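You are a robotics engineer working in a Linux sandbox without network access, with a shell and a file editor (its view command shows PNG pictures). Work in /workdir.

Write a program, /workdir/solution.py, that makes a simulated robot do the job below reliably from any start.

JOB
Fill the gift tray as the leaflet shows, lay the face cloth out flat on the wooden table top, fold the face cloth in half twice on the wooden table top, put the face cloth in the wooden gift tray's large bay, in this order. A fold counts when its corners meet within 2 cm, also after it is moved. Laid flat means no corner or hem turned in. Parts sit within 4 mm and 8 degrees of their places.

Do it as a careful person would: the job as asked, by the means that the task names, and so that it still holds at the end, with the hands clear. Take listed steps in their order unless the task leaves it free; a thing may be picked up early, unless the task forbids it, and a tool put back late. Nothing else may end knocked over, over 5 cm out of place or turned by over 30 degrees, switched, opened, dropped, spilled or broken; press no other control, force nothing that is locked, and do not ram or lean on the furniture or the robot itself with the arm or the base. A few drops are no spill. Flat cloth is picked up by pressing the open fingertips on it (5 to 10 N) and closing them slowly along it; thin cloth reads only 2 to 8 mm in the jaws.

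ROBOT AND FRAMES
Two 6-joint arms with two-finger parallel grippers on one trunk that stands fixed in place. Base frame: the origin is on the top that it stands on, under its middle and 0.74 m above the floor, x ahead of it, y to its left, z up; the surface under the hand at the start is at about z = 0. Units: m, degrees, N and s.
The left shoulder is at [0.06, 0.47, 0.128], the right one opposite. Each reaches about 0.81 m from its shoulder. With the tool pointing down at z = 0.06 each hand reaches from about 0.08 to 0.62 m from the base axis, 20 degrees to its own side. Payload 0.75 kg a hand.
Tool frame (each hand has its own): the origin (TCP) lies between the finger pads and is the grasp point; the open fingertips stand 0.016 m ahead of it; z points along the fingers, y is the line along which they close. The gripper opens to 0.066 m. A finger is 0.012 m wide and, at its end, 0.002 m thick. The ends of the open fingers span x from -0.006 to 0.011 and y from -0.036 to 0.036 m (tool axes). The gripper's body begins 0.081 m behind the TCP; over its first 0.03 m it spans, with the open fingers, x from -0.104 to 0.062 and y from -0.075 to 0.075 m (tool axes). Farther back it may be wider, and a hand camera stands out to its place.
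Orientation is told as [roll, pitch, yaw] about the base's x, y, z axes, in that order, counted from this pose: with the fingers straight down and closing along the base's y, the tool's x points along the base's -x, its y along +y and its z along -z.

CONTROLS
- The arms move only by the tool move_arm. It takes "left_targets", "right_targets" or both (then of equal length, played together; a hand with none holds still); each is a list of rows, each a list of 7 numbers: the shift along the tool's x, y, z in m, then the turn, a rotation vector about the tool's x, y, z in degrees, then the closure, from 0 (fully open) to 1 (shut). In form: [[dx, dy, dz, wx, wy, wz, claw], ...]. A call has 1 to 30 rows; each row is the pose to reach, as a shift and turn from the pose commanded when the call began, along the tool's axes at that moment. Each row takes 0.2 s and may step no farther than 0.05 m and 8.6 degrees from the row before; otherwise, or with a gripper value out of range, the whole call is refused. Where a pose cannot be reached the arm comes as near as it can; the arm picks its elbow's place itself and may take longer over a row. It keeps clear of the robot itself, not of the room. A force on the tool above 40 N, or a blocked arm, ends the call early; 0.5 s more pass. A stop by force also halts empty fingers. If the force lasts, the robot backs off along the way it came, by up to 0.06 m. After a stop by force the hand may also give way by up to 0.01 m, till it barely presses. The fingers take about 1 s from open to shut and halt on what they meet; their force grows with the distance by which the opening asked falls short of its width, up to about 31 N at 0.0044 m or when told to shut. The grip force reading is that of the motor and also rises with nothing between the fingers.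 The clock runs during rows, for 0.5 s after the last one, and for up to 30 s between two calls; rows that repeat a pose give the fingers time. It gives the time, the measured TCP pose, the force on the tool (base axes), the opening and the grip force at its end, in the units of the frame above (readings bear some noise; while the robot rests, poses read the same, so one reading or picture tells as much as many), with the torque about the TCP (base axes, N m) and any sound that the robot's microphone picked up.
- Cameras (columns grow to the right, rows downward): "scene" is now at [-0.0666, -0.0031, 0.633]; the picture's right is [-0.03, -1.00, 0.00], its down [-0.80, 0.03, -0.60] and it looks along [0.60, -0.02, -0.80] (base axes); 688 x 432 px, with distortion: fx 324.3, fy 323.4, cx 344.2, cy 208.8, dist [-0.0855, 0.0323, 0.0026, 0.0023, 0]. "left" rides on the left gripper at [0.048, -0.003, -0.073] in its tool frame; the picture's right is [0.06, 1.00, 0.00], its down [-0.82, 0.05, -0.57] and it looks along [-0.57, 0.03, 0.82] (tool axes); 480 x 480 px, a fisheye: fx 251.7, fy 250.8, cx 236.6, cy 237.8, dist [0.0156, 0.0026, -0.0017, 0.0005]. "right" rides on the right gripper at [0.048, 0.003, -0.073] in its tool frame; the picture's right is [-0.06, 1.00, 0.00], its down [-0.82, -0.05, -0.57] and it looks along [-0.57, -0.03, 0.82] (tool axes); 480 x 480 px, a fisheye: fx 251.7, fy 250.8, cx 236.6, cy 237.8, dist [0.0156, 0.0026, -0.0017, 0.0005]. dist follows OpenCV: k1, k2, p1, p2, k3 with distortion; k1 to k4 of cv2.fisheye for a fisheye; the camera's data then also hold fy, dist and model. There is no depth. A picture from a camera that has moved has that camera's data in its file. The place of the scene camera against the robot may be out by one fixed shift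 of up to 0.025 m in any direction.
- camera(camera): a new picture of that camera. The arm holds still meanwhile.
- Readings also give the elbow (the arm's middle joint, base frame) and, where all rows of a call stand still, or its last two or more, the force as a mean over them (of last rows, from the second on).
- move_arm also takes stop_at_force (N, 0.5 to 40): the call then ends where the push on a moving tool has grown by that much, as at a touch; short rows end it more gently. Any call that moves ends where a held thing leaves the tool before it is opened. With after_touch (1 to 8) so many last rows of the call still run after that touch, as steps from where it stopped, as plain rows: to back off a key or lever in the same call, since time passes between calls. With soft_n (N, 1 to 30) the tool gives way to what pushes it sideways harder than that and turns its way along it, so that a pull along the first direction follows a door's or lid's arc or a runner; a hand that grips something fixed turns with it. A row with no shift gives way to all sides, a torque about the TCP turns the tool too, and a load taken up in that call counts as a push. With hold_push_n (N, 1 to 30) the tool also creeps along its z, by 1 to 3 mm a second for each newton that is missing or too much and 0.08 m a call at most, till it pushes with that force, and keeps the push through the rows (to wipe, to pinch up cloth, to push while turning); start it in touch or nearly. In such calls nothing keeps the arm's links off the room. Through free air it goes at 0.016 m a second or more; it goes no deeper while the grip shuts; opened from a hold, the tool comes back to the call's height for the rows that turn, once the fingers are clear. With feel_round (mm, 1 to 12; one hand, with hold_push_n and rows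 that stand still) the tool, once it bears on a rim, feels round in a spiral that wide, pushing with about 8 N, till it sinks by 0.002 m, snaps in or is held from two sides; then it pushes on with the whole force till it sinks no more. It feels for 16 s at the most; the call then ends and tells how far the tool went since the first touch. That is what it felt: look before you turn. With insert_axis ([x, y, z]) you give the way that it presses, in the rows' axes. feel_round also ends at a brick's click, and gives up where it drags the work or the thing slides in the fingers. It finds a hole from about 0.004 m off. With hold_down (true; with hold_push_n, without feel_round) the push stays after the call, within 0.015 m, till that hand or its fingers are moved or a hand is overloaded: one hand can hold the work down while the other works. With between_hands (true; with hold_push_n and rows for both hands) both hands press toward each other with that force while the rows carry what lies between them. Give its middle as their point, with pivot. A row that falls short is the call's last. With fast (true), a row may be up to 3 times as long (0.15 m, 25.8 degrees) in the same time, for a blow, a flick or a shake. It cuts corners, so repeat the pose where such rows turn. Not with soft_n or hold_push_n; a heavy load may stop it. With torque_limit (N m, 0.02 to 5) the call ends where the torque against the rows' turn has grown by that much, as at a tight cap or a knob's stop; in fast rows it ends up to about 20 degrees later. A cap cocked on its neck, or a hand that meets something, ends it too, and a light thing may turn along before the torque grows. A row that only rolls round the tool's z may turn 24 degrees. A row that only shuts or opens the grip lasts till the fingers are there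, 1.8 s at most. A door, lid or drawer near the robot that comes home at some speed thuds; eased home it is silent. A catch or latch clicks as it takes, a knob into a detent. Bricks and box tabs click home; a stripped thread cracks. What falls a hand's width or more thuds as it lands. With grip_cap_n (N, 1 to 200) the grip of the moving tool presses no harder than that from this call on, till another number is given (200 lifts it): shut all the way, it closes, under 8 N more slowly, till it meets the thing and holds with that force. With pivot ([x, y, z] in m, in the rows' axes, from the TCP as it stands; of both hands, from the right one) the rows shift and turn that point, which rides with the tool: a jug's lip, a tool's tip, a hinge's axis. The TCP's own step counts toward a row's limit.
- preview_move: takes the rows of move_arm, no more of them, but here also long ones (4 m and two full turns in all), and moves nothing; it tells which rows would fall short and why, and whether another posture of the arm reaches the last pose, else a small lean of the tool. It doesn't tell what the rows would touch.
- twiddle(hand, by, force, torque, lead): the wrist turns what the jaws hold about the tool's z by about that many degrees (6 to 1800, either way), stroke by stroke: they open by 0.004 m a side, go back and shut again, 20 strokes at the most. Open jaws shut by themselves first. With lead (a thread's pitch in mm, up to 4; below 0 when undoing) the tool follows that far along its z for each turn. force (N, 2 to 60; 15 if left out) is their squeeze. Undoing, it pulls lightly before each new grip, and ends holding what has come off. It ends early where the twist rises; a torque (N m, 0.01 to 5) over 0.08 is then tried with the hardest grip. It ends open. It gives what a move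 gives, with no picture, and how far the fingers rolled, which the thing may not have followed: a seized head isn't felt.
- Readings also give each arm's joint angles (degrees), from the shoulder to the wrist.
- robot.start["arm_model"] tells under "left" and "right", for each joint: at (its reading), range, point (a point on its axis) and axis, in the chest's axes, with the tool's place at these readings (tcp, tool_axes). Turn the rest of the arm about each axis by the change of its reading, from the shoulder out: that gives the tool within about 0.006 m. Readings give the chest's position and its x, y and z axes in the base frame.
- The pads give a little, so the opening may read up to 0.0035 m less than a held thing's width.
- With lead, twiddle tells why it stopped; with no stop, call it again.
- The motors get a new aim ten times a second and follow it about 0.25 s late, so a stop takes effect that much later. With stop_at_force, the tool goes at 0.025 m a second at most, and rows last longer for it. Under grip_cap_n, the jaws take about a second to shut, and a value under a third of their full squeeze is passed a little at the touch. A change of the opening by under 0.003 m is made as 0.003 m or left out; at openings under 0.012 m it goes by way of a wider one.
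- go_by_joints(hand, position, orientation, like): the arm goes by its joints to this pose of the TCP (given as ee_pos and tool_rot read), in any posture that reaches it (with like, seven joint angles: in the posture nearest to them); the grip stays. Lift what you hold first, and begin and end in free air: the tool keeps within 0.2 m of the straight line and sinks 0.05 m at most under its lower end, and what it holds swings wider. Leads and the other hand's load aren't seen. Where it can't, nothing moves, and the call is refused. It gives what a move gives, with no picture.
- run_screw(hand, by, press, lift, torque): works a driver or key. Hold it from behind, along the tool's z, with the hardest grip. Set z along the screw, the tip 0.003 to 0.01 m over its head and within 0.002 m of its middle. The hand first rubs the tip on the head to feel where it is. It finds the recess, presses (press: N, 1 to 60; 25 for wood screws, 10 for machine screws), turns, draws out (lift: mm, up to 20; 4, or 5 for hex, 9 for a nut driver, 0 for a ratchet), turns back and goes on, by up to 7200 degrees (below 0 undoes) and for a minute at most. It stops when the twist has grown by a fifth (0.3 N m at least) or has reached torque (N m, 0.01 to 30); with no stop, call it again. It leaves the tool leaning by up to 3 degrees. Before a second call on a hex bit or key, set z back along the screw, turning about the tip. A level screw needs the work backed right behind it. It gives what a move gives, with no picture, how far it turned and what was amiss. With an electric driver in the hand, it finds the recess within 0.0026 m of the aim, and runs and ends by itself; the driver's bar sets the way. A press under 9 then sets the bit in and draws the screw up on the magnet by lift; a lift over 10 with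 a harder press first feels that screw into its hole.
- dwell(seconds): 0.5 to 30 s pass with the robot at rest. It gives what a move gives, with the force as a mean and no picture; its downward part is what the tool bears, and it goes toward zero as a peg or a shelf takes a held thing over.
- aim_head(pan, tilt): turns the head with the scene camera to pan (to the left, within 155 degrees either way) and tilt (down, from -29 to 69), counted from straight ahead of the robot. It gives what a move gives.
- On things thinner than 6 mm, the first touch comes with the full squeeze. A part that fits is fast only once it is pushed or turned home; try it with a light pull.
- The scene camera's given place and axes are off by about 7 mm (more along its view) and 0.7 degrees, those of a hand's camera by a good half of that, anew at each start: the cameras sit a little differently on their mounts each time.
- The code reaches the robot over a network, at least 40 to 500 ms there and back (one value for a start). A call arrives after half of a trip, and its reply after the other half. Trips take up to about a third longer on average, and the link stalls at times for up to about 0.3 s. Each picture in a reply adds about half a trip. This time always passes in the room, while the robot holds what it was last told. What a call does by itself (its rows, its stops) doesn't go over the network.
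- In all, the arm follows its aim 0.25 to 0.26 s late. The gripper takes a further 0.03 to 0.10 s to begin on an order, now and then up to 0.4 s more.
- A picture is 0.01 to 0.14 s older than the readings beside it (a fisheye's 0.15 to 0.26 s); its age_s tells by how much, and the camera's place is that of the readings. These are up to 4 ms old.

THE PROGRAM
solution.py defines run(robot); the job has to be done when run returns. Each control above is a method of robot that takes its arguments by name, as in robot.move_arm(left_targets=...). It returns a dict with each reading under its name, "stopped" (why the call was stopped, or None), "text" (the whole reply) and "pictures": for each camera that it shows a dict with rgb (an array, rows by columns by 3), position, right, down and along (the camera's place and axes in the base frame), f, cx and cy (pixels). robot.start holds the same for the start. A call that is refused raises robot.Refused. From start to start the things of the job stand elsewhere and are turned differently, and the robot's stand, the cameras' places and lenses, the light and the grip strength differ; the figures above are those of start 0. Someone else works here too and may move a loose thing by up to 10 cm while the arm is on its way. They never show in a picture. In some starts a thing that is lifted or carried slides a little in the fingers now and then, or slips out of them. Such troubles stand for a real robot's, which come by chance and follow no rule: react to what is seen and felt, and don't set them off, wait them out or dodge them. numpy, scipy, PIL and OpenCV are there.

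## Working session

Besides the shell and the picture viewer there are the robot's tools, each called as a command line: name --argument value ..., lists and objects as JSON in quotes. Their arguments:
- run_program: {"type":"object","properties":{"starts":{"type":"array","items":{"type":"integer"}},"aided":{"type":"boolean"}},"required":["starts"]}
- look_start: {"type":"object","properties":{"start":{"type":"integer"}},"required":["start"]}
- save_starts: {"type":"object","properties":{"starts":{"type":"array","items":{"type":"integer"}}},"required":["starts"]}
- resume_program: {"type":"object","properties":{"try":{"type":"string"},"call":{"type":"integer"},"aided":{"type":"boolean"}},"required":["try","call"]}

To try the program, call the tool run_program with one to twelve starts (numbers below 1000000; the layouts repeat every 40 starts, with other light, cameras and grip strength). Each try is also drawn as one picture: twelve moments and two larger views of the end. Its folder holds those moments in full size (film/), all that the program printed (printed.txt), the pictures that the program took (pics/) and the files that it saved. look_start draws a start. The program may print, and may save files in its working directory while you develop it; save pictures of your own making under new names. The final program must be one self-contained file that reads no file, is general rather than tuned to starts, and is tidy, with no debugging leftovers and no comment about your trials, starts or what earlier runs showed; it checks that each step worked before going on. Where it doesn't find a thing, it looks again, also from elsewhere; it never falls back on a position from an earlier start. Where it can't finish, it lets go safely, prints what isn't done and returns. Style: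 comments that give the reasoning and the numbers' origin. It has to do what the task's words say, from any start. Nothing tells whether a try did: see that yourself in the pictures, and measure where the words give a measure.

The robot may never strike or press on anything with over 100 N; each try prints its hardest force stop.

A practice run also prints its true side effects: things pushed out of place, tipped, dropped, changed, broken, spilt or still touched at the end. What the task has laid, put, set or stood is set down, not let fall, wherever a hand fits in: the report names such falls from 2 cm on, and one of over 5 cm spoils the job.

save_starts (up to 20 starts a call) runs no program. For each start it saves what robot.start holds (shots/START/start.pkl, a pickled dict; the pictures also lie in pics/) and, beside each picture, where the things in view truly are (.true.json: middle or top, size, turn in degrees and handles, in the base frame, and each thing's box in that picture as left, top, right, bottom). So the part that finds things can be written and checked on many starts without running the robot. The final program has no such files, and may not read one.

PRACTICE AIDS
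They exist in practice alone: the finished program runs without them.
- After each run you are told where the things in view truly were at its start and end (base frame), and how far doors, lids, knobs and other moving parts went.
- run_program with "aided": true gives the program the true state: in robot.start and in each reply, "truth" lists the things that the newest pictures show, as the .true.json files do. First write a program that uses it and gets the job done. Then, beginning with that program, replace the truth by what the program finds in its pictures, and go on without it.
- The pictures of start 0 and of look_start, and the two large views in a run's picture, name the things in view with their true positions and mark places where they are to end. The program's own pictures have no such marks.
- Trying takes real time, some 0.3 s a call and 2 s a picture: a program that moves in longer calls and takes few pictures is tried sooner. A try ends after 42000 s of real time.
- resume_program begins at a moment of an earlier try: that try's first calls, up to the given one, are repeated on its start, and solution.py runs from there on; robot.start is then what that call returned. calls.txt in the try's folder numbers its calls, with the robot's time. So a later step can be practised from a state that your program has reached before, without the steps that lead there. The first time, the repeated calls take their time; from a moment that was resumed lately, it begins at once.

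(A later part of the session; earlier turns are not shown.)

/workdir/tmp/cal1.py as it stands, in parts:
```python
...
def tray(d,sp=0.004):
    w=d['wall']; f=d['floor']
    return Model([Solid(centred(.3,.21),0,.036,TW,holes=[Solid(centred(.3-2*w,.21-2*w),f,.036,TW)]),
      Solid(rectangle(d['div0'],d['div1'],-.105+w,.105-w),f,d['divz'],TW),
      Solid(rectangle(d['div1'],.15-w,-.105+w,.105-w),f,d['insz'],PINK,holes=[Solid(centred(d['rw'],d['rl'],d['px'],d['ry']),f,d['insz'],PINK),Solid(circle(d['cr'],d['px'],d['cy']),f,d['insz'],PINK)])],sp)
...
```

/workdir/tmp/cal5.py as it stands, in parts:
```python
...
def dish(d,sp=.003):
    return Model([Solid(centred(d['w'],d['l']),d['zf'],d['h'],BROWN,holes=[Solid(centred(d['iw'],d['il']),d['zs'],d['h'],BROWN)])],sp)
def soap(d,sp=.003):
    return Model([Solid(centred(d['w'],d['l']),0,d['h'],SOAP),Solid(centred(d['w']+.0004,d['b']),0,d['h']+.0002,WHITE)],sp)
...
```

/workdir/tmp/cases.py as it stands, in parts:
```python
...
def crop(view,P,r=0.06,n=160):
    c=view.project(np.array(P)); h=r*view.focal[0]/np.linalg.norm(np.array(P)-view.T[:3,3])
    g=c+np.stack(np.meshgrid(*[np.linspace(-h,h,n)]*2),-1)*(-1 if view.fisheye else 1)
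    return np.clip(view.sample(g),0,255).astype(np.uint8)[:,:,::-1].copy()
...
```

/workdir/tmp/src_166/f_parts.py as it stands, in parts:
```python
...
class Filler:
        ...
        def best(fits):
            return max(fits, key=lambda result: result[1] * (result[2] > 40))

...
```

run_program --starts '[227,231,232,233,234,235,236,237,238,239,240,241]' --aided false

```text
start 227: the program ran to its end; ended at 370 s after 261 calls; force stops 0; side effects: none; picture: runs/166_start227/film.png
truly, at the start (base frame, m): wooden gift tray middle [0.316, 0.44, 0.018], turned -90.0 degrees; slatted soap dish middle [0.486, 0.535, 0.024], turned -90.0 degrees; blossom bath soap middle [0.475, 0.454, 0.021], turned -163.0 degrees; hand balm tin middle [0.363, 0.171, 0.017], turned -132.0 degrees; face cloth middle [0.496, -0.347, 0.007], its own corners [[0.489, -0.398, 0.008], [0.663, -0.473, 0.024], [0.409, -0.33, 0.008], [0.361, -0.198, 0.003]], 62% lying open; wooden table top top [0.346, 0.12, 0.0], turned -90.0 degrees; wooden gift tray's large bay top [0.316, 0.487, 0.006], turned -90.0 degrees; gift board middle [0.486, 0.45, 0.004], turned -90.0 degrees
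truly, at the end (base frame, m): wooden gift tray middle [0.316, 0.439, 0.018], turned -90.0 degrees; slatted soap dish middle [0.352, 0.34, 0.022], turned -90.0 degrees; blossom bath soap middle [0.35, 0.341, 0.045], turned -90.0 degrees; hand balm tin middle [0.26, 0.34, 0.023], turned -118.0 degrees; face cloth middle [0.32, 0.484, 0.019], its own corners [[0.253, 0.415, 0.03], [0.236, 0.418, 0.021], [0.239, 0.419, 0.015], [0.249, 0.418, 0.009]], 27% lying open; wooden table top top [0.346, 0.12, 0.0], turned -90.0 degrees; wooden gift tray's large bay top [0.316, 0.486, 0.006], turned -90.0 degrees; microwave door middle [0.346, -0.804, 0.311], turned to 0.0 degrees (shut 0.0, open 100.0); gift board middle [0.486, 0.45, 0.004], turned -90.0 degrees; bath gift leaflet middle [0.636, 0.556, 0.133], turned -90.0 degrees; top left sink unit drawer middle [0.375, -0.891, 0.047], slid to 0.0 (shut 0.0, open 0.475)
truly, parts that move: microwave door turns from 0 (shut) to 100 (open) degrees: 0 at the start, 0 to 0 on the way, 0 at the end; top left sink unit drawer slides from 0 (shut) to 475 (open) mm: 0 at the start, 0 to 0 on the way, 0 at the end
Trying again, since the face cloth was not held
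The gift tray is filled, with the folded face cloth in its large bay.

start 231: the program ran to its end; ended at 342 s after 268 calls; force stops 0; side effects: none; picture: runs/166_start231/film.png
truly, at the start (base frame, m): wooden gift tray middle [0.31, 0.438, 0.018], turned -91.0 degrees; slatted soap dish middle [0.486, 0.535, 0.024], turned -90.0 degrees; blossom bath soap middle [0.485, 0.409, 0.021], turned 80.0 degrees; hand balm tin middle [0.467, 0.294, 0.021], turned -165.0 degrees; face cloth middle [0.471, -0.375, 0.007], its own corners [[0.458, -0.426, 0.008], [0.622, -0.521, 0.024], [0.387, -0.348, 0.008], [0.355, -0.211, 0.003]], 62% lying open; wooden table top top [0.346, 0.12, 0.0], turned -90.0 degrees; wooden gift tray's large bay top [0.311, 0.485, 0.006], turned -91.0 degrees; gift board middle [0.486, 0.45, 0.004], turned -90.0 degrees; bath gift leaflet middle [0.636, 0.55, 0.133], turned -90.0 degrees
truly, at the end (base frame, m): wooden gift tray middle [0.312, 0.437, 0.018], turned -91.0 degrees; slatted soap dish middle [0.347, 0.336, 0.022], turned -91.0 degrees; blossom bath soap middle [0.346, 0.337, 0.045], turned 90.0 degrees; hand balm tin middle [0.255, 0.337, 0.023], turned -153.0 degrees; face cloth middle [0.31, 0.484, 0.019], its own corners [[0.231, 0.437, 0.03], [0.218, 0.43, 0.026], [0.22, 0.43, 0.017], [0.235, 0.427, 0.009]], 27% lying open; wooden table top top [0.346, 0.12, 0.0], turned -90.0 degrees; wooden gift tray's large bay top [0.313, 0.484, 0.006], turned -91.0 degrees; microwave door middle [0.346, -0.804, 0.311], turned to 0.0 degrees (shut 0.0, open 100.0); gift board middle [0.486, 0.45, 0.004], turned -90.0 degrees; bath gift leaflet middle [0.636, 0.55, 0.133], turned -90.0 degrees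; top left sink unit drawer middle [0.375, -0.891, 0.047], slid to 0.0 (shut 0.0, open 0.475)
truly, parts that move: microwave door turns from 0 (shut) to 100 (open) degrees: 0 at the start, 0 to 0 on the way, 0 at the end; top left sink unit drawer slides from 0 (shut) to 475 (open) mm: 0 at the start, 0 to 0 on the way, 0 at the end
The gift tray is filled, with the folded face cloth in its large bay.

start 232: the program ran to its end; ended at 466 s after 275 calls; force stops 0; side effects: none; picture: runs/166_start232/film.png
truly, at the start (base frame, m): wooden gift tray middle [0.316, 0.44, 0.018], turned -90.0 degrees; slatted soap dish middle [0.486, 0.535, 0.024], turned -90.0 degrees; blossom bath soap middle [0.486, 0.445, 0.021], turned -90.0 degrees; hand balm tin middle [0.37, 0.216, 0.017], turned -141.0 degrees; face cloth middle [0.407, -0.337, 0.007], its own corners [[0.389, -0.385, 0.008], [0.541, -0.497, 0.024], [0.326, -0.3, 0.008], [0.309, -0.161, 0.003]], 62% lying open; wooden table top top [0.346, 0.12, 0.0], turned -90.0 degrees; wooden gift tray's large bay top [0.316, 0.487, 0.006], turned -90.0 degrees; gift board middle [0.486, 0.45, 0.004], turned -90.0 degrees
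truly, at the end (base frame, m): wooden gift tray middle [0.319, 0.439, 0.018], turned -90.0 degrees; slatted soap dish middle [0.355, 0.34, 0.022], turned -90.0 degrees; blossom bath soap middle [0.354, 0.34, 0.045], turned -91.0 degrees; hand balm tin middle [0.264, 0.338, 0.023], turned -131.0 degrees; face cloth middle [0.316, 0.488, 0.019], its own corners [[0.242, 0.427, 0.033], [0.23, 0.432, 0.021], [0.228, 0.432, 0.015], [0.243, 0.43, 0.009]], 27% lying open; wooden table top top [0.346, 0.12, 0.0], turned -90.0 degrees; wooden gift tray's large bay top [0.319, 0.486, 0.006], turned -90.0 degrees; microwave door middle [0.346, -0.804, 0.311], turned to 0.0 degrees (shut 0.0, open 100.0); gift board middle [0.486, 0.45, 0.004], turned -90.0 degrees; bath gift leaflet middle [0.636, 0.55, 0.133], turned -90.0 degrees
truly, parts that move: microwave door turns from 0 (shut) to 100 (open) degrees: 0 at the start, 0 to 0 on the way, 0 at the end; top left sink unit drawer slides from 0 (shut) to 475 (open) mm: 0 at the start, 0 to 0 on the way, 0 at the end
The gift tray is filled, with the folded face cloth in its large bay.

start 233: the program ran to its end; ended at 429 s after 291 calls; force stops 0; side effects: none; picture: runs/166_start233/film.png
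truly, at the start (base frame, m): wooden gift tray middle [0.316, 0.34, 0.018], turned -90.0 degrees; slatted soap dish middle [0.486, 0.435, 0.024], turned -90.0 degrees; blossom bath soap middle [0.476, 0.332, 0.021], turned 104.0 degrees; hand balm tin middle [0.468, 0.232, 0.025], turned -146.0 degrees; face cloth middle [0.409, -0.477, 0.007], its own corners [[0.414, -0.529, 0.008], [0.6, -0.563, 0.024], [0.32, -0.48, 0.008], [0.244, -0.362, 0.003]], 62% lying open; wooden table top top [0.346, 0.02, 0.0], turned -90.0 degrees; wooden gift tray's large bay top [0.316, 0.387, 0.006], turned -90.0 degrees; gift board middle [0.486, 0.35, 0.004], turned -90.0 degrees; bath gift leaflet middle [0.636, 0.45, 0.133], turned -90.0 degrees
truly, at the end (base frame, m): wooden gift tray middle [0.316, 0.341, 0.018], turned -90.0 degrees; slatted soap dish middle [0.35, 0.242, 0.022], turned -90.0 degrees; blossom bath soap middle [0.351, 0.241, 0.045], turned 89.0 degrees; hand balm tin middle [0.259, 0.241, 0.023], turned -132.0 degrees; face cloth middle [0.317, 0.386, 0.019], its own corners [[0.242, 0.327, 0.033], [0.231, 0.331, 0.021], [0.23, 0.331, 0.015], [0.242, 0.326, 0.009]], 27% lying open; wooden table top top [0.346, 0.02, 0.0], turned -90.0 degrees; wooden gift tray's large bay top [0.316, 0.388, 0.006], turned -90.0 degrees; bath gift leaflet middle [0.636, 0.45, 0.133], turned -90.0 degrees; gift board middle [0.486, 0.35, 0.004], turned -90.0 degrees; microwave door middle [0.346, -0.904, 0.311], turned to 0.0 degrees (shut 0.0, open 100.0)
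truly, parts that move: microwave door turns from 0 (shut) to 100 (open) degrees: 0 at the start, 0 to 0 on the way, 0 at the end
The gift tray is filled, with the folded face cloth in its large bay.

start 234: the program ran to its end; ended at 339 s after 254 calls; force stops 0; side effects: none; picture: runs/166_start234/film.png
truly, at the start (base frame, m): wooden gift tray middle [0.316, 0.44, 0.018], turned -90.0 degrees; slatted soap dish middle [0.486, 0.535, 0.024], turned -90.0 degrees; blossom bath soap middle [0.486, 0.445, 0.021], turned -90.0 degrees; hand balm tin middle [0.486, 0.36, 0.025], turned -90.0 degrees; face cloth middle [0.389, -0.367, 0.007], its own corners [[0.374, -0.417, 0.008], [0.534, -0.518, 0.024], [0.305, -0.337, 0.008], [0.279, -0.199, 0.003]], 62% lying open; wooden table top top [0.346, 0.12, 0.0], turned -90.0 degrees; wooden gift tray's large bay top [0.316, 0.487, 0.006], turned -90.0 degrees; gift board middle [0.486, 0.45, 0.004], turned -90.0 degrees; bath gift leaflet middle [0.636, 0.55, 0.133], turned -90.0 degrees
truly, at the end (base frame, m): wooden gift tray middle [0.318, 0.44, 0.018], turned -90.0 degrees; slatted soap dish middle [0.355, 0.34, 0.022], turned -90.0 degrees; blossom bath soap middle [0.355, 0.339, 0.045], turned -90.0 degrees; hand balm tin middle [0.263, 0.339, 0.023], turned -88.0 degrees; face cloth middle [0.321, 0.481, 0.019], its own corners [[0.25, 0.424, 0.03], [0.24, 0.414, 0.021], [0.237, 0.417, 0.016], [0.252, 0.415, 0.009]], 28% lying open; wooden table top top [0.346, 0.12, 0.0], turned -90.0 degrees; wooden gift tray's large bay top [0.318, 0.487, 0.006], turned -90.0 degrees; microwave door middle [0.346, -0.804, 0.311], turned to 0.0 degrees (shut 0.0, open 100.0);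 gift board middle [0.486, 0.45, 0.004], turned -90.0 degrees; bath gift leaflet middle [0.636, 0.55, 0.133], turned -90.0 degrees
truly, parts that move: microwave door turns from 0 (shut) to 100 (open) degrees: 0 at the start, 0 to 0 on the way, 0 at the end; top left sink unit drawer slides from 0 (shut) to 475 (open) mm: 0 at the start, 0 to 0 on the way, 0 at the end
The gift tray is filled, with the folded face cloth in its large bay.

start 235: the program ran to its end; ended at 405 s after 285 calls; force stops 0; side effects: none; picture: runs/166_start235/film.png
truly, at the start (base frame, m): wooden gift tray middle [0.311, 0.374, 0.018], turned 92.0 degrees; slatted soap dish middle [0.486, 0.535, 0.024], turned -90.0 degrees; blossom bath soap middle [0.486, 0.445, 0.021], turned -90.0 degrees; hand balm tin middle [0.475, 0.38, 0.025], turned 170.0 degrees; face cloth middle [0.414, -0.384, 0.007], its own corners [[0.399, -0.434, 0.008], [0.559, -0.535, 0.024], [0.33, -0.354, 0.008], [0.304, -0.216, 0.003]], 62% lying open; wooden table top top [0.346, 0.12, 0.0], turned -90.0 degrees; wooden gift tray's large bay top [0.313, 0.327, 0.006], turned 92.0 degrees; gift board middle [0.486, 0.45, 0.004], turned -90.0 degrees; bath gift leaflet middle [0.649, 0.556, 0.133], turned -89.0 degrees
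truly, at the end (base frame, m): wooden gift tray middle [0.309, 0.374, 0.018], turned 93.0 degrees; slatted soap dish middle [0.268, 0.471, 0.022], turned -87.0 degrees; blossom bath soap middle [0.267, 0.471, 0.045], turned -88.0 degrees; hand balm tin middle [0.359, 0.476, 0.023], turned -137.0 degrees; face cloth middle [0.312, 0.319, 0.019], its own corners [[0.237, 0.265, 0.03], [0.223, 0.263, 0.022], [0.222, 0.261, 0.016], [0.234, 0.261, 0.009]], 27% lying open; wooden table top top [0.346, 0.12, 0.0], turned -90.0 degrees; wooden gift tray's large bay top [0.311, 0.327, 0.006], turned 93.0 degrees; microwave door middle [0.346, -0.804, 0.311], turned to 0.0 degrees (shut 0.0, open 100.0); gift board middle [0.486, 0.45, 0.004], turned -90.0 degrees; bath gift leaflet middle [0.649, 0.556, 0.133], turned -89.0 degrees
truly, parts that move: microwave door turns from 0 (shut) to 100 (open) degrees: 0 at the start, 0 to 0 on the way, 0 at the end; top left sink unit drawer slides from 0 (shut) to 475 (open) mm: 0 at the start, 0 to 0 on the way, 0 at the end
The gift tray is filled, with the folded face cloth in its large bay.

start 236: the program ran to its end; ended at 606 s after 334 calls; force stops 0; side effects: none; picture: runs/166_start236/film.png
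truly, at the start (base frame, m): wooden gift tray middle [0.316, 0.44, 0.018], turned -90.0 degrees; slatted soap dish middle [0.486, 0.535, 0.024], turned -90.0 degrees; blossom bath soap middle [0.486, 0.445, 0.021], turned -90.0 degrees; hand balm tin middle [0.471, 0.298, 0.022], turned -163.0 degrees; face cloth middle [0.444, -0.357, 0.007], its own corners [[0.415, -0.4, 0.008], [0.537, -0.544, 0.024], [0.374, -0.302, 0.008], [0.391, -0.163, 0.003]], 62% lying open; wooden table top top [0.346, 0.12, 0.0], turned -90.0 degrees; wooden gift tray's large bay top [0.316, 0.487, 0.006], turned -90.0 degrees; gift board middle [0.486, 0.45, 0.004], turned -90.0 degrees; bath gift leaflet middle [0.636, 0.55, 0.133], turned -90.0 degrees
truly, at the end (base frame, m): wooden gift tray middle [0.315, 0.44, 0.018], turned -90.0 degrees; slatted soap dish middle [0.35, 0.34, 0.022], turned -90.0 degrees; blossom bath soap middle [0.348, 0.34, 0.045], turned -90.0 degrees; hand balm tin middle [0.258, 0.341, 0.023], turned 151.0 degrees; face cloth middle [0.315, 0.487, 0.019], its own corners [[0.245, 0.422, 0.033], [0.232, 0.427, 0.021], [0.229, 0.426, 0.015], [0.24, 0.423, 0.009]], 27% lying open; wooden table top top [0.346, 0.12, 0.0], turned -90.0 degrees; wooden gift tray's large bay top [0.315, 0.487, 0.006], turned -90.0 degrees; microwave door middle [0.346, -0.804, 0.311], turned to 0.0 degrees (shut 0.0, open 100.0); gift board middle [0.486, 0.45, 0.004], turned -90.0 degrees; microwave turntable middle [0.512, -0.812, 0.219], turned to 0.0 degrees (shut 0.0, open 90.0); bath gift leaflet middle [0.636, 0.55, 0.133], turned -90.0 degrees
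truly, parts that move: microwave door turns from 0 (shut) to 100 (open) degrees: 0 at the start, 0 to 0 on the way, 0 at the end; top left sink unit drawer slides from 0 (shut) to 475 (open) mm: 0 at the start, 0 to 0 on the way, 0 at the end; microwave turntable turns from 0 (shut) to 90 (open) degrees: 0 at the start, 0 to 0 on the way, 0 at the end
The gift tray is filled, with the folded face cloth in its large bay.

start 237: the program ran to its end; ended at 409 s after 293 calls; force stops 0; side effects: none; picture: runs/166_start237/film.png
truly, at the start (base frame, m): wooden gift tray middle [0.308, 0.438, 0.018], turned -93.0 degrees; slatted soap dish middle [0.486, 0.535, 0.024], turned -90.0 degrees; blossom bath soap middle [0.486, 0.445, 0.021], turned -90.0 degrees; hand balm tin middle [0.486, 0.377, 0.025], turned -120.0 degrees; face cloth middle [0.419, -0.39, 0.007], its own corners [[0.413, -0.442, 0.008], [0.589, -0.513, 0.024], [0.332, -0.375, 0.008], [0.281, -0.244, 0.003]], 62% lying open; wooden table top top [0.346, 0.12, 0.0], turned -90.0 degrees; wooden gift tray's large bay top [0.311, 0.485, 0.006], turned -93.0 degrees; microwave door middle [0.346, -0.804, 0.311], turned to 0.0 degrees (shut 0.0, open 100.0); gift board middle [0.486, 0.45, 0.004], turned -90.0 degrees
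truly, at the end (base frame, m): wooden gift tray middle [0.311, 0.437, 0.018], turned -93.0 degrees; slatted soap dish middle [0.343, 0.336, 0.022], turned -93.0 degrees; blossom bath soap middle [0.342, 0.335, 0.045], turned -93.0 degrees; hand balm tin middle [0.249, 0.34, 0.023], turned -109.0 degrees; face cloth middle [0.315, 0.485, 0.019], its own corners [[0.241, 0.424, 0.032], [0.227, 0.43, 0.021], [0.23, 0.426, 0.017], [0.241, 0.425, 0.009]], 27% lying open; wooden table top top [0.346, 0.12, 0.0], turned -90.0 degrees; wooden gift tray's large bay top [0.313, 0.484, 0.006], turned -93.0 degrees; microwave door middle [0.346, -0.804, 0.311], turned to 0.0 degrees (shut 0.0, open 100.0); gift board middle [0.486, 0.45, 0.004], turned -90.0 degrees; microwave turntable middle [0.511, -0.812, 0.219], turned to 0.0 degrees (shut 0.0, open 90.0); bath gift leaflet middle [0.636, 0.55, 0.133], turned -90.0 degrees; top left sink unit drawer middle [0.375, -0.891, 0.047], slid to 0.0 (shut 0.0, open 0.475)
truly, parts that move: microwave door turns from 0 (shut) to 100 (open) degrees: 0 at the start, 0 to 0 on the way, 0 at the end; top left sink unit drawer slides from 0 (shut) to 475 (open) mm: 0 at the start, 0 to 0 on the way, 0 at the end; microwave turntable turns from 0 (shut) to 90 (open) degrees: 0 at the start, 0 to 0 on the way, 0 at the end
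The gift tray is filled, with the folded face cloth in its large bay.

start 238: the program ran to its end; ended at 321 s after 247 calls; force stops 0; side effects: none; picture: runs/166_start238/film.png
truly, at the start (base frame, m): wooden gift tray middle [0.316, 0.44, 0.018], turned -90.0 degrees; slatted soap dish middle [0.486, 0.535, 0.024], turned -90.0 degrees; blossom bath soap middle [0.486, 0.445, 0.021], turned -90.0 degrees; hand balm tin middle [0.476, 0.376, 0.025], turned 140.0 degrees; face cloth middle [0.479, -0.377, 0.007], its own corners [[0.459, -0.425, 0.008], [0.608, -0.541, 0.024], [0.399, -0.338, 0.008], [0.386, -0.198, 0.003]], 62% lying open; wooden table top top [0.346, 0.12, 0.0], turned -90.0 degrees; wooden gift tray's large bay top [0.316, 0.487, 0.006], turned -90.0 degrees; microwave door middle [0.346, -0.804, 0.311], turned to 0.0 degrees (shut 0.0, open 100.0); gift board middle [0.486, 0.45, 0.004], turned -90.0 degrees
truly, at the end (base frame, m): wooden gift tray middle [0.316, 0.44, 0.018], turned -90.0 degrees; slatted soap dish middle [0.351, 0.341, 0.022], turned -90.0 degrees; blossom bath soap middle [0.351, 0.342, 0.045], turned -90.0 degrees; hand balm tin middle [0.26, 0.341, 0.023], turned 136.0 degrees; face cloth middle [0.318, 0.487, 0.019], its own corners [[0.252, 0.419, 0.033], [0.237, 0.419, 0.021], [0.238, 0.423, 0.015], [0.246, 0.421, 0.009]], 27% lying open; wooden table top top [0.346, 0.12, 0.0], turned -90.0 degrees; wooden gift tray's large bay top [0.316, 0.487, 0.006], turned -90.0 degrees; microwave door middle [0.346, -0.804, 0.311], turned to 0.0 degrees (shut 0.0, open 100.0); gift board middle [0.486, 0.45, 0.004], turned -90.0 degrees; microwave turntable middle [0.511, -0.812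, 0.219], turned to 0.0 degrees (shut 0.0, open 90.0); bath gift leaflet middle [0.636, 0.55, 0.133], turned -90.0 degrees
truly, parts that move: microwave door turns from 0 (shut) to 100 (open) degrees: 0 at the start, 0 to 0 on the way, 0 at the end; top left sink unit drawer slides from 0 (shut) to 475 (open) mm: 0 at the start, 0 to 0 on the way, 0 at the end; microwave turntable turns from 0 (shut) to 90 (open) degrees: 0 at the start, 0 to 0 on the way, 0 at the end
The gift tray is filled, with the folded face cloth in its large bay.

start 239: the program ran to its end; ended at 464 s after 280 calls; force stops 0; side effects: none; picture: runs/166_start239/film.png
truly, at the start (base frame, m): wooden gift tray middle [0.316, 0.44, 0.018], turned -90.0 degrees; slatted soap dish middle [0.486, 0.535, 0.024], turned -90.0 degrees; blossom bath soap middle [0.486, 0.445, 0.021], turned -90.0 degrees; hand balm tin middle [0.483, 0.328, 0.025], turned -71.0 degrees; face cloth middle [0.373, -0.393, 0.007], its own corners [[0.369, -0.445, 0.008], [0.546, -0.51, 0.024], [0.285, -0.381, 0.008], [0.23, -0.252, 0.003]], 61% lying open; wooden table top top [0.346, 0.12, 0.0], turned -90.0 degrees; wooden gift tray's large bay top [0.316, 0.487, 0.006], turned -90.0 degrees; gift board middle [0.486, 0.45, 0.004], turned -90.0 degrees
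truly, at the end (base frame, m): wooden gift tray middle [0.317, 0.44, 0.018], turned -90.0 degrees; slatted soap dish middle [0.352, 0.34, 0.022], turned -90.0 degrees; blossom bath soap middle [0.353, 0.339, 0.045], turned -91.0 degrees; hand balm tin middle [0.26, 0.34, 0.023], turned -59.0 degrees; face cloth middle [0.316, 0.491, 0.019], its own corners [[0.243, 0.433, 0.032], [0.231, 0.436, 0.022], [0.229, 0.433, 0.017], [0.241, 0.432, 0.009]], 28% lying open; wooden table top top [0.346, 0.12, 0.0], turned -90.0 degrees; wooden gift tray's large bay top [0.317, 0.487, 0.006], turned -90.0 degrees; microwave door middle [0.346, -0.804, 0.311], turned to 0.0 degrees (shut 0.0, open 100.0); gift board middle [0.486, 0.45, 0.004], turned -90.0 degrees; bath gift leaflet middle [0.648, 0.556, 0.133], turned -90.0 degrees; top left sink unit drawer middle [0.375, -0.891, 0.047], slid to 0.0 (shut 0.0, open 0.475)
truly, parts that move: microwave door turns from 0 (shut) to 100 (open) degrees: 0 at the start, 0 to 0 on the way, 0 at the end; top left sink unit drawer slides from 0 (shut) to 475 (open) mm: 0 at the start, 0 to 0 on the way, 0 at the end
The gift tray is filled, with the folded face cloth in its large bay.

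start 240: the program ran to its end; ended at 325 s after 242 calls; force stops 0; side effects: none; picture: runs/166_start240/film.png
truly, at the start (base frame, m): wooden gift tray middle [0.31, 0.455, 0.018], turned -90.0 degrees; slatted soap dish middle [0.486, 0.535, 0.024], turned -90.0 degrees; blossom bath soap middle [0.486, 0.445, 0.021], turned -90.0 degrees; hand balm tin middle [0.479, 0.377, 0.025], turned -112.0 degrees; face cloth middle [0.468, -0.38, 0.007], its own corners [[0.454, -0.43, 0.008], [0.617, -0.527, 0.024], [0.384, -0.352, 0.008], [0.354, -0.215, 0.003]], 63% lying open; wooden table top top [0.346, 0.12, 0.0], turned -90.0 degrees; wooden gift tray's large bay top [0.31, 0.502, 0.006], turned -90.0 degrees; gift board middle [0.486, 0.45, 0.004], turned -90.0 degrees; bath gift leaflet middle [0.636, 0.55, 0.133], turned -90.0 degrees; microwave door middle [0.346, -0.804, 0.311], turned to 0.0 degrees (shut 0.0, open 100.0)
truly, at the end (base frame, m): wooden gift tray middle [0.31, 0.455, 0.018], turned -90.0 degrees; slatted soap dish middle [0.345, 0.355, 0.022], turned -90.0 degrees; blossom bath soap middle [0.344, 0.356, 0.045], turned -91.0 degrees; hand balm tin middle [0.253, 0.356, 0.023], turned -107.0 degrees; face cloth middle [0.311, 0.506, 0.019], its own corners [[0.236, 0.445, 0.03], [0.225, 0.449, 0.023], [0.225, 0.45, 0.016], [0.236, 0.448, 0.009]], 27% lying open; wooden table top top [0.346, 0.12, 0.0], turned -90.0 degrees; wooden gift tray's large bay top [0.31, 0.502, 0.006], turned -90.0 degrees; microwave door middle [0.346, -0.804, 0.311], turned to 0.0 degrees (shut 0.0, open 100.0); gift board middle [0.486, 0.45, 0.004], turned -90.0 degrees; bath gift leaflet middle [0.636, 0.55, 0.133],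 turned -90.0 degrees; top left sink unit drawer middle [0.375, -0.891, 0.047], slid to 0.0 (shut 0.0, open 0.475)
truly, parts that move: microwave door turns from 0 (shut) to 100 (open) degrees: 0 at the start, 0 to 0 on the way, 0 at the end; top left sink unit drawer slides from 0 (shut) to 475 (open) mm: 0 at the start, 0 to 0 on the way, 0 at the end
The gift tray is filled, with the folded face cloth in its large bay.

start 241: the program ran to its end; ended at 453 s after 301 calls; force stops 0; side effects: none; picture: runs/166_start241/film.png
truly, at the start (base frame, m): wooden gift tray middle [0.316, 0.44, 0.018], turned -90.0 degrees; slatted soap dish middle [0.486, 0.535, 0.024], turned -90.0 degrees; blossom bath soap middle [0.5, 0.456, 0.021], turned 0.0 degrees; hand balm tin middle [0.52, 0.246, 0.017], turned -67.0 degrees; face cloth middle [0.419, -0.371, 0.007], its own corners [[0.399, -0.419, 0.008], [0.55, -0.534, 0.024], [0.338, -0.333, 0.008], [0.325, -0.194, 0.003]], 62% lying open; wooden table top top [0.346, 0.12, 0.0], turned -90.0 degrees; wooden gift tray's large bay top [0.316, 0.487, 0.006], turned -90.0 degrees; gift board middle [0.486, 0.45, 0.004], turned -90.0 degrees
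truly, at the end (base frame, m): wooden gift tray middle [0.315, 0.44, 0.018], turned -90.0 degrees; slatted soap dish middle [0.35, 0.341, 0.022], turned -90.0 degrees; blossom bath soap middle [0.35, 0.341, 0.045], turned 90.0 degrees; hand balm tin middle [0.259, 0.341, 0.023], turned -49.0 degrees; face cloth middle [0.313, 0.489, 0.019], its own corners [[0.238, 0.432, 0.031], [0.227, 0.434, 0.021], [0.224, 0.433, 0.016], [0.238, 0.431, 0.009]], 27% lying open; wooden table top top [0.346, 0.12, 0.0], turned -90.0 degrees; wooden gift tray's large bay top [0.315, 0.487, 0.006], turned -90.0 degrees; microwave door middle [0.346, -0.804, 0.311], turned to 0.0 degrees (shut 0.0, open 100.0); gift board middle [0.486, 0.45, 0.004], turned -90.0 degrees; microwave turntable middle [0.511, -0.812, 0.219], turned to 0.0 degrees (shut 0.0, open 90.0); bath gift leaflet middle [0.636, 0.55, 0.133], turned -90.0 degrees
truly, parts that move: microwave door turns from 0 (shut) to 100 (open) degrees: 0 at the start, 0 to 0 on the way, 0 at the end; top left sink unit drawer slides from 0 (shut) to 475 (open) mm: 0 at the start, 0 to 0 on the way, 0 at the end; microwave turntable turns from 0 (shut) to 90 (open) degrees: 0 at the start, 0 to 0 on the way, 0 at the end
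The gift tray is filled, with the folded face cloth in its large bay.
```

```bash
cd /workdir; cmp solution.py tmp/final_166.py && cmp solution.py runs/166_start241/solution.py && echo same; cat > tmp/meas166.py <<'E'
import numpy as np, itertools
# start: tray(x,y,yaw), dish(x,y,yaw), soap(x,y,yaw), tin(x,y), cloth middle, corners   (mm)
D={227:((316,439,-90),(352,340,-90),(350,341,-90),(260,340),(320,484),[[253,415,30],[236,418,21],[239,419,15],[249,418,9]]),
231:((312,437,-91),(347,336,-91),(346,337,90),(255,337),(310,484),[[231,437,30],[218,430,26],[220,430,17],[235,427,9]]),
232:((319,439,-90),(355,340,-90),(354,340,-91),(264,338),(316,488),[[242,427,33],[230,432,21],[228,432,15],[243,430,9]]),
233:((316,341,-90),(350,242,-90),(351,241,89),(259,241),(317,386),[[242,327,33],[231,331,21],[230,331,15],[242,326,9]]),
234:((318,440,-90),(355,340,-90),(355,339,-90),(263,339),(321,481),[[250,424,30],[240,414,21],[237,417,16],[252,415,9]]),
235:((309,374,93),(268,471,-87),(267,471,-88),(359,476),(312,319),[[237,265,30],[223,263,22],[222,261,16],[234,261,9]]),
236:((315,440,-90),(350,340,-90),(348,340,-90),(258,341),(315,487),[[245,422,33],[232,427,21],[229,426,15],[240,423,9]]),
237:((311,437,-93),(343,336,-93),(342,335,-93),(249,340),(315,485),[[241,424,32],[227,430,21],[230,426,17],[241,425,9]]),
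238:((316,440,-90),(351,341,-90),(351,342,-90),(260,341),(318,487),[[252,419,33],[237,419,21],[238,423,15],[246,421,9]]),
239:((317,440,-90),(352,340,-90),(353,339,-91),(260,340),(316,491),[[243,433,32],[231,436,22],[229,433,17],[241,432,9]]),
240:((310,455,-90),(345,355,-90),(344,356,-91),(253,356),(311,506),[[236,445,30],[225,449,23],[225,450,16],[236,448,9]]),
241:((315,440,-90),(350,341,-90),(350,341,90),(259,341),(313,489),[[238,432,31],[227,434,21],[224,433,16],[238,431,9]])}
for s,(t,d,so,ti,c,C) in D.items():
    a=np.radians(t[2]); R=np.array([[np.cos(a),-np.sin(a)],[np.sin(a),np.cos(a)]]); P=lambda p:t[:2]+R@p
    e=lambda q,p:np.linalg.norm(q[:2]-P(p)); w=lambda y:(y-t[2]+90)%180-90; C=np.array(C)
    sp=lambda k:max(np.linalg.norm((p-q)[:k]) for p,q in itertools.combinations(C,2))
    print(s,'dish %.1f/%d soap %.1f/%d tin %.1f  cloth off bay %.0f  corners plan %.1f  3D %.1f'%(e(d,(100,36.3)),w(d[2]),e(so,(100,36.3)),w(so[2]),e(ti,(100,-56)),e(c,(-47,0)),sp(2),sp(3)))
E
python3 tmp/meas166.py; ls runs/166_start236/film
```

```text
same
227 dish 1.0/0 soap 3.0/0 tin 1.0  cloth off bay 4  corners plan 17.3  3D 21.6
231 dish 0.6/0 soap 0.8/1 tin 1.2  cloth off bay 3  corners plan 17.3  3D 24.2
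232 dish 1.0/0 soap 1.6/-1 tin 1.4  cloth off bay 4  corners plan 15.1  3D 24.2
233 dish 2.5/0 soap 1.3/-1 tin 1.0  cloth off bay 2  corners plan 13.0  3D 24.0
234 dish 0.7/0 soap 1.2/0 tin 1.4  cloth off bay 7  corners plan 15.1  3D 22.9
235 dish 1.1/0 soap 1.1/-1 tin 1.1  cloth off bay 8  corners plan 15.5  3D 21.6
236 dish 1.3/0 soap 3.3/0 tin 1.4  cloth off bay 0  corners plan 16.5  3D 24.5
237 dish 1.2/0 soap 0.2/0 tin 0.8  cloth off bay 2  corners plan 15.2  3D 23.0
238 dish 1.6/0 soap 2.4/0 tin 1.0  cloth off bay 2  corners plan 15.0  3D 24.8
239 dish 1.3/0 soap 1.0/-1 tin 1.0  cloth off bay 4  corners plan 14.0  3D 23.1
240 dish 1.3/0 soap 2.5/-1 tin 1.4  cloth off bay 4  corners plan 12.1  3D 21.2
241 dish 1.6/0 soap 1.6/0 tin 1.0  cloth off bay 3  corners plan 14.1  3D 22.0
00_0s.png
01_36s.png
02_65s.png
03_88s.png
04_126s.png
05_176s.png
06_251s.png
07_343s.png
08_446s.png
09_473s.png
10_552s.png
11_606s.png
```

View /workdir/runs/166_start236/film.png

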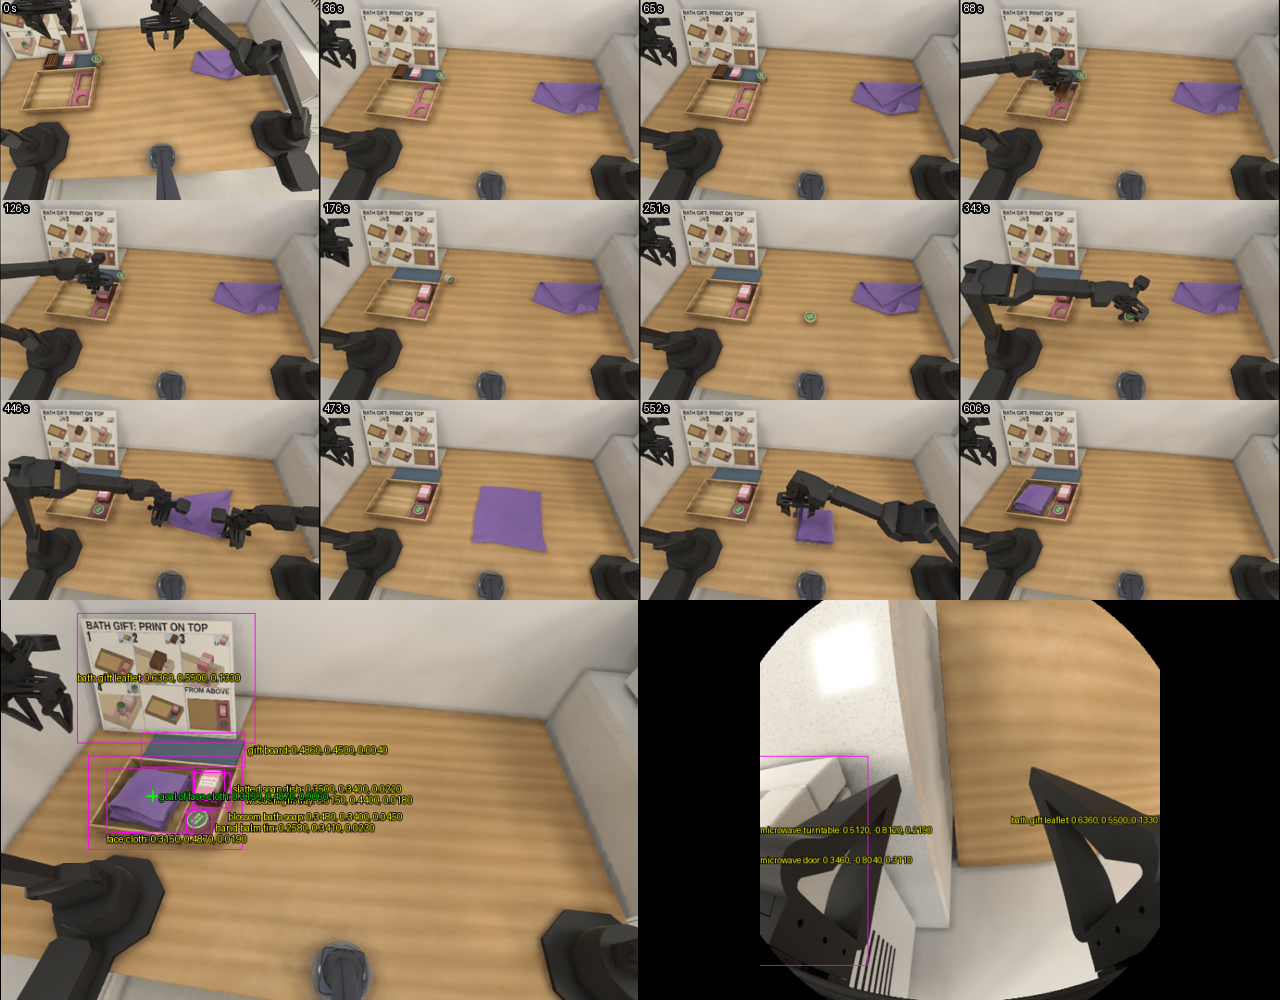

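```bash
cd /workdir; python3 - <<'E'
import glob,os,numpy as np
from PIL import Image, ImageDraw
S=[227]+list(range(231,242))
W=Image.new('RGB',(1920,1200))
for k,s in enumerate(S):
    d=f'runs/166_start{s}/pics'; best=None
    for f in sorted(glob.glob(d+'/*_scene.png')):
        a=np.array(Image.open(f).convert('RGB')).astype(float)+4; n=((a[...,2]/a[...,1]>1.25)&(a[...,2]>a[...,0])&(a[...,0]>a[...,1])).sum()
        if best is None or n>=best[0]: best=(n,f)
    x,y=640*(k%3),300*(k//3)
    W.paste(Image.open(best[1]).crop((130,90,490,360)).resize((340,300)),(x,y))
    W.paste(Image.open(sorted(glob.glob(d+'/*_left.png'))[-2]).rotate(180).crop((60,100,420,460)).resize((300,300)),(x+340,y))
    ImageDraw.Draw(W).text((x+3,y+285),str(s),fill=(0,0,0))
W.save('tmp/m.png')
fs=[f for f in sorted(glob.glob('runs/166_start236/pics/*.png')) if 95<int(os.path.basename(f)[:3])<260 and 'right' not in f]
print(len(fs)); fs=fs[:60]
W=Image.new('RGB',(2000,1200))
for k,f in enumerate(fs):
    im=Image.open(f); im=im.rotate(180).crop((90,110,390,410)) if 'left' in f else im.crop((190,90,380,280))
    x,y=200*(k%10),200*(k//10); W.paste(im.resize((200,200)),(x,y)); ImageDraw.Draw(W).text((x+3,y+3),os.path.basename(f)[:5],fill=(255,255,0))
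W.save('tmp/m2.png')
E
```

```text
29
```

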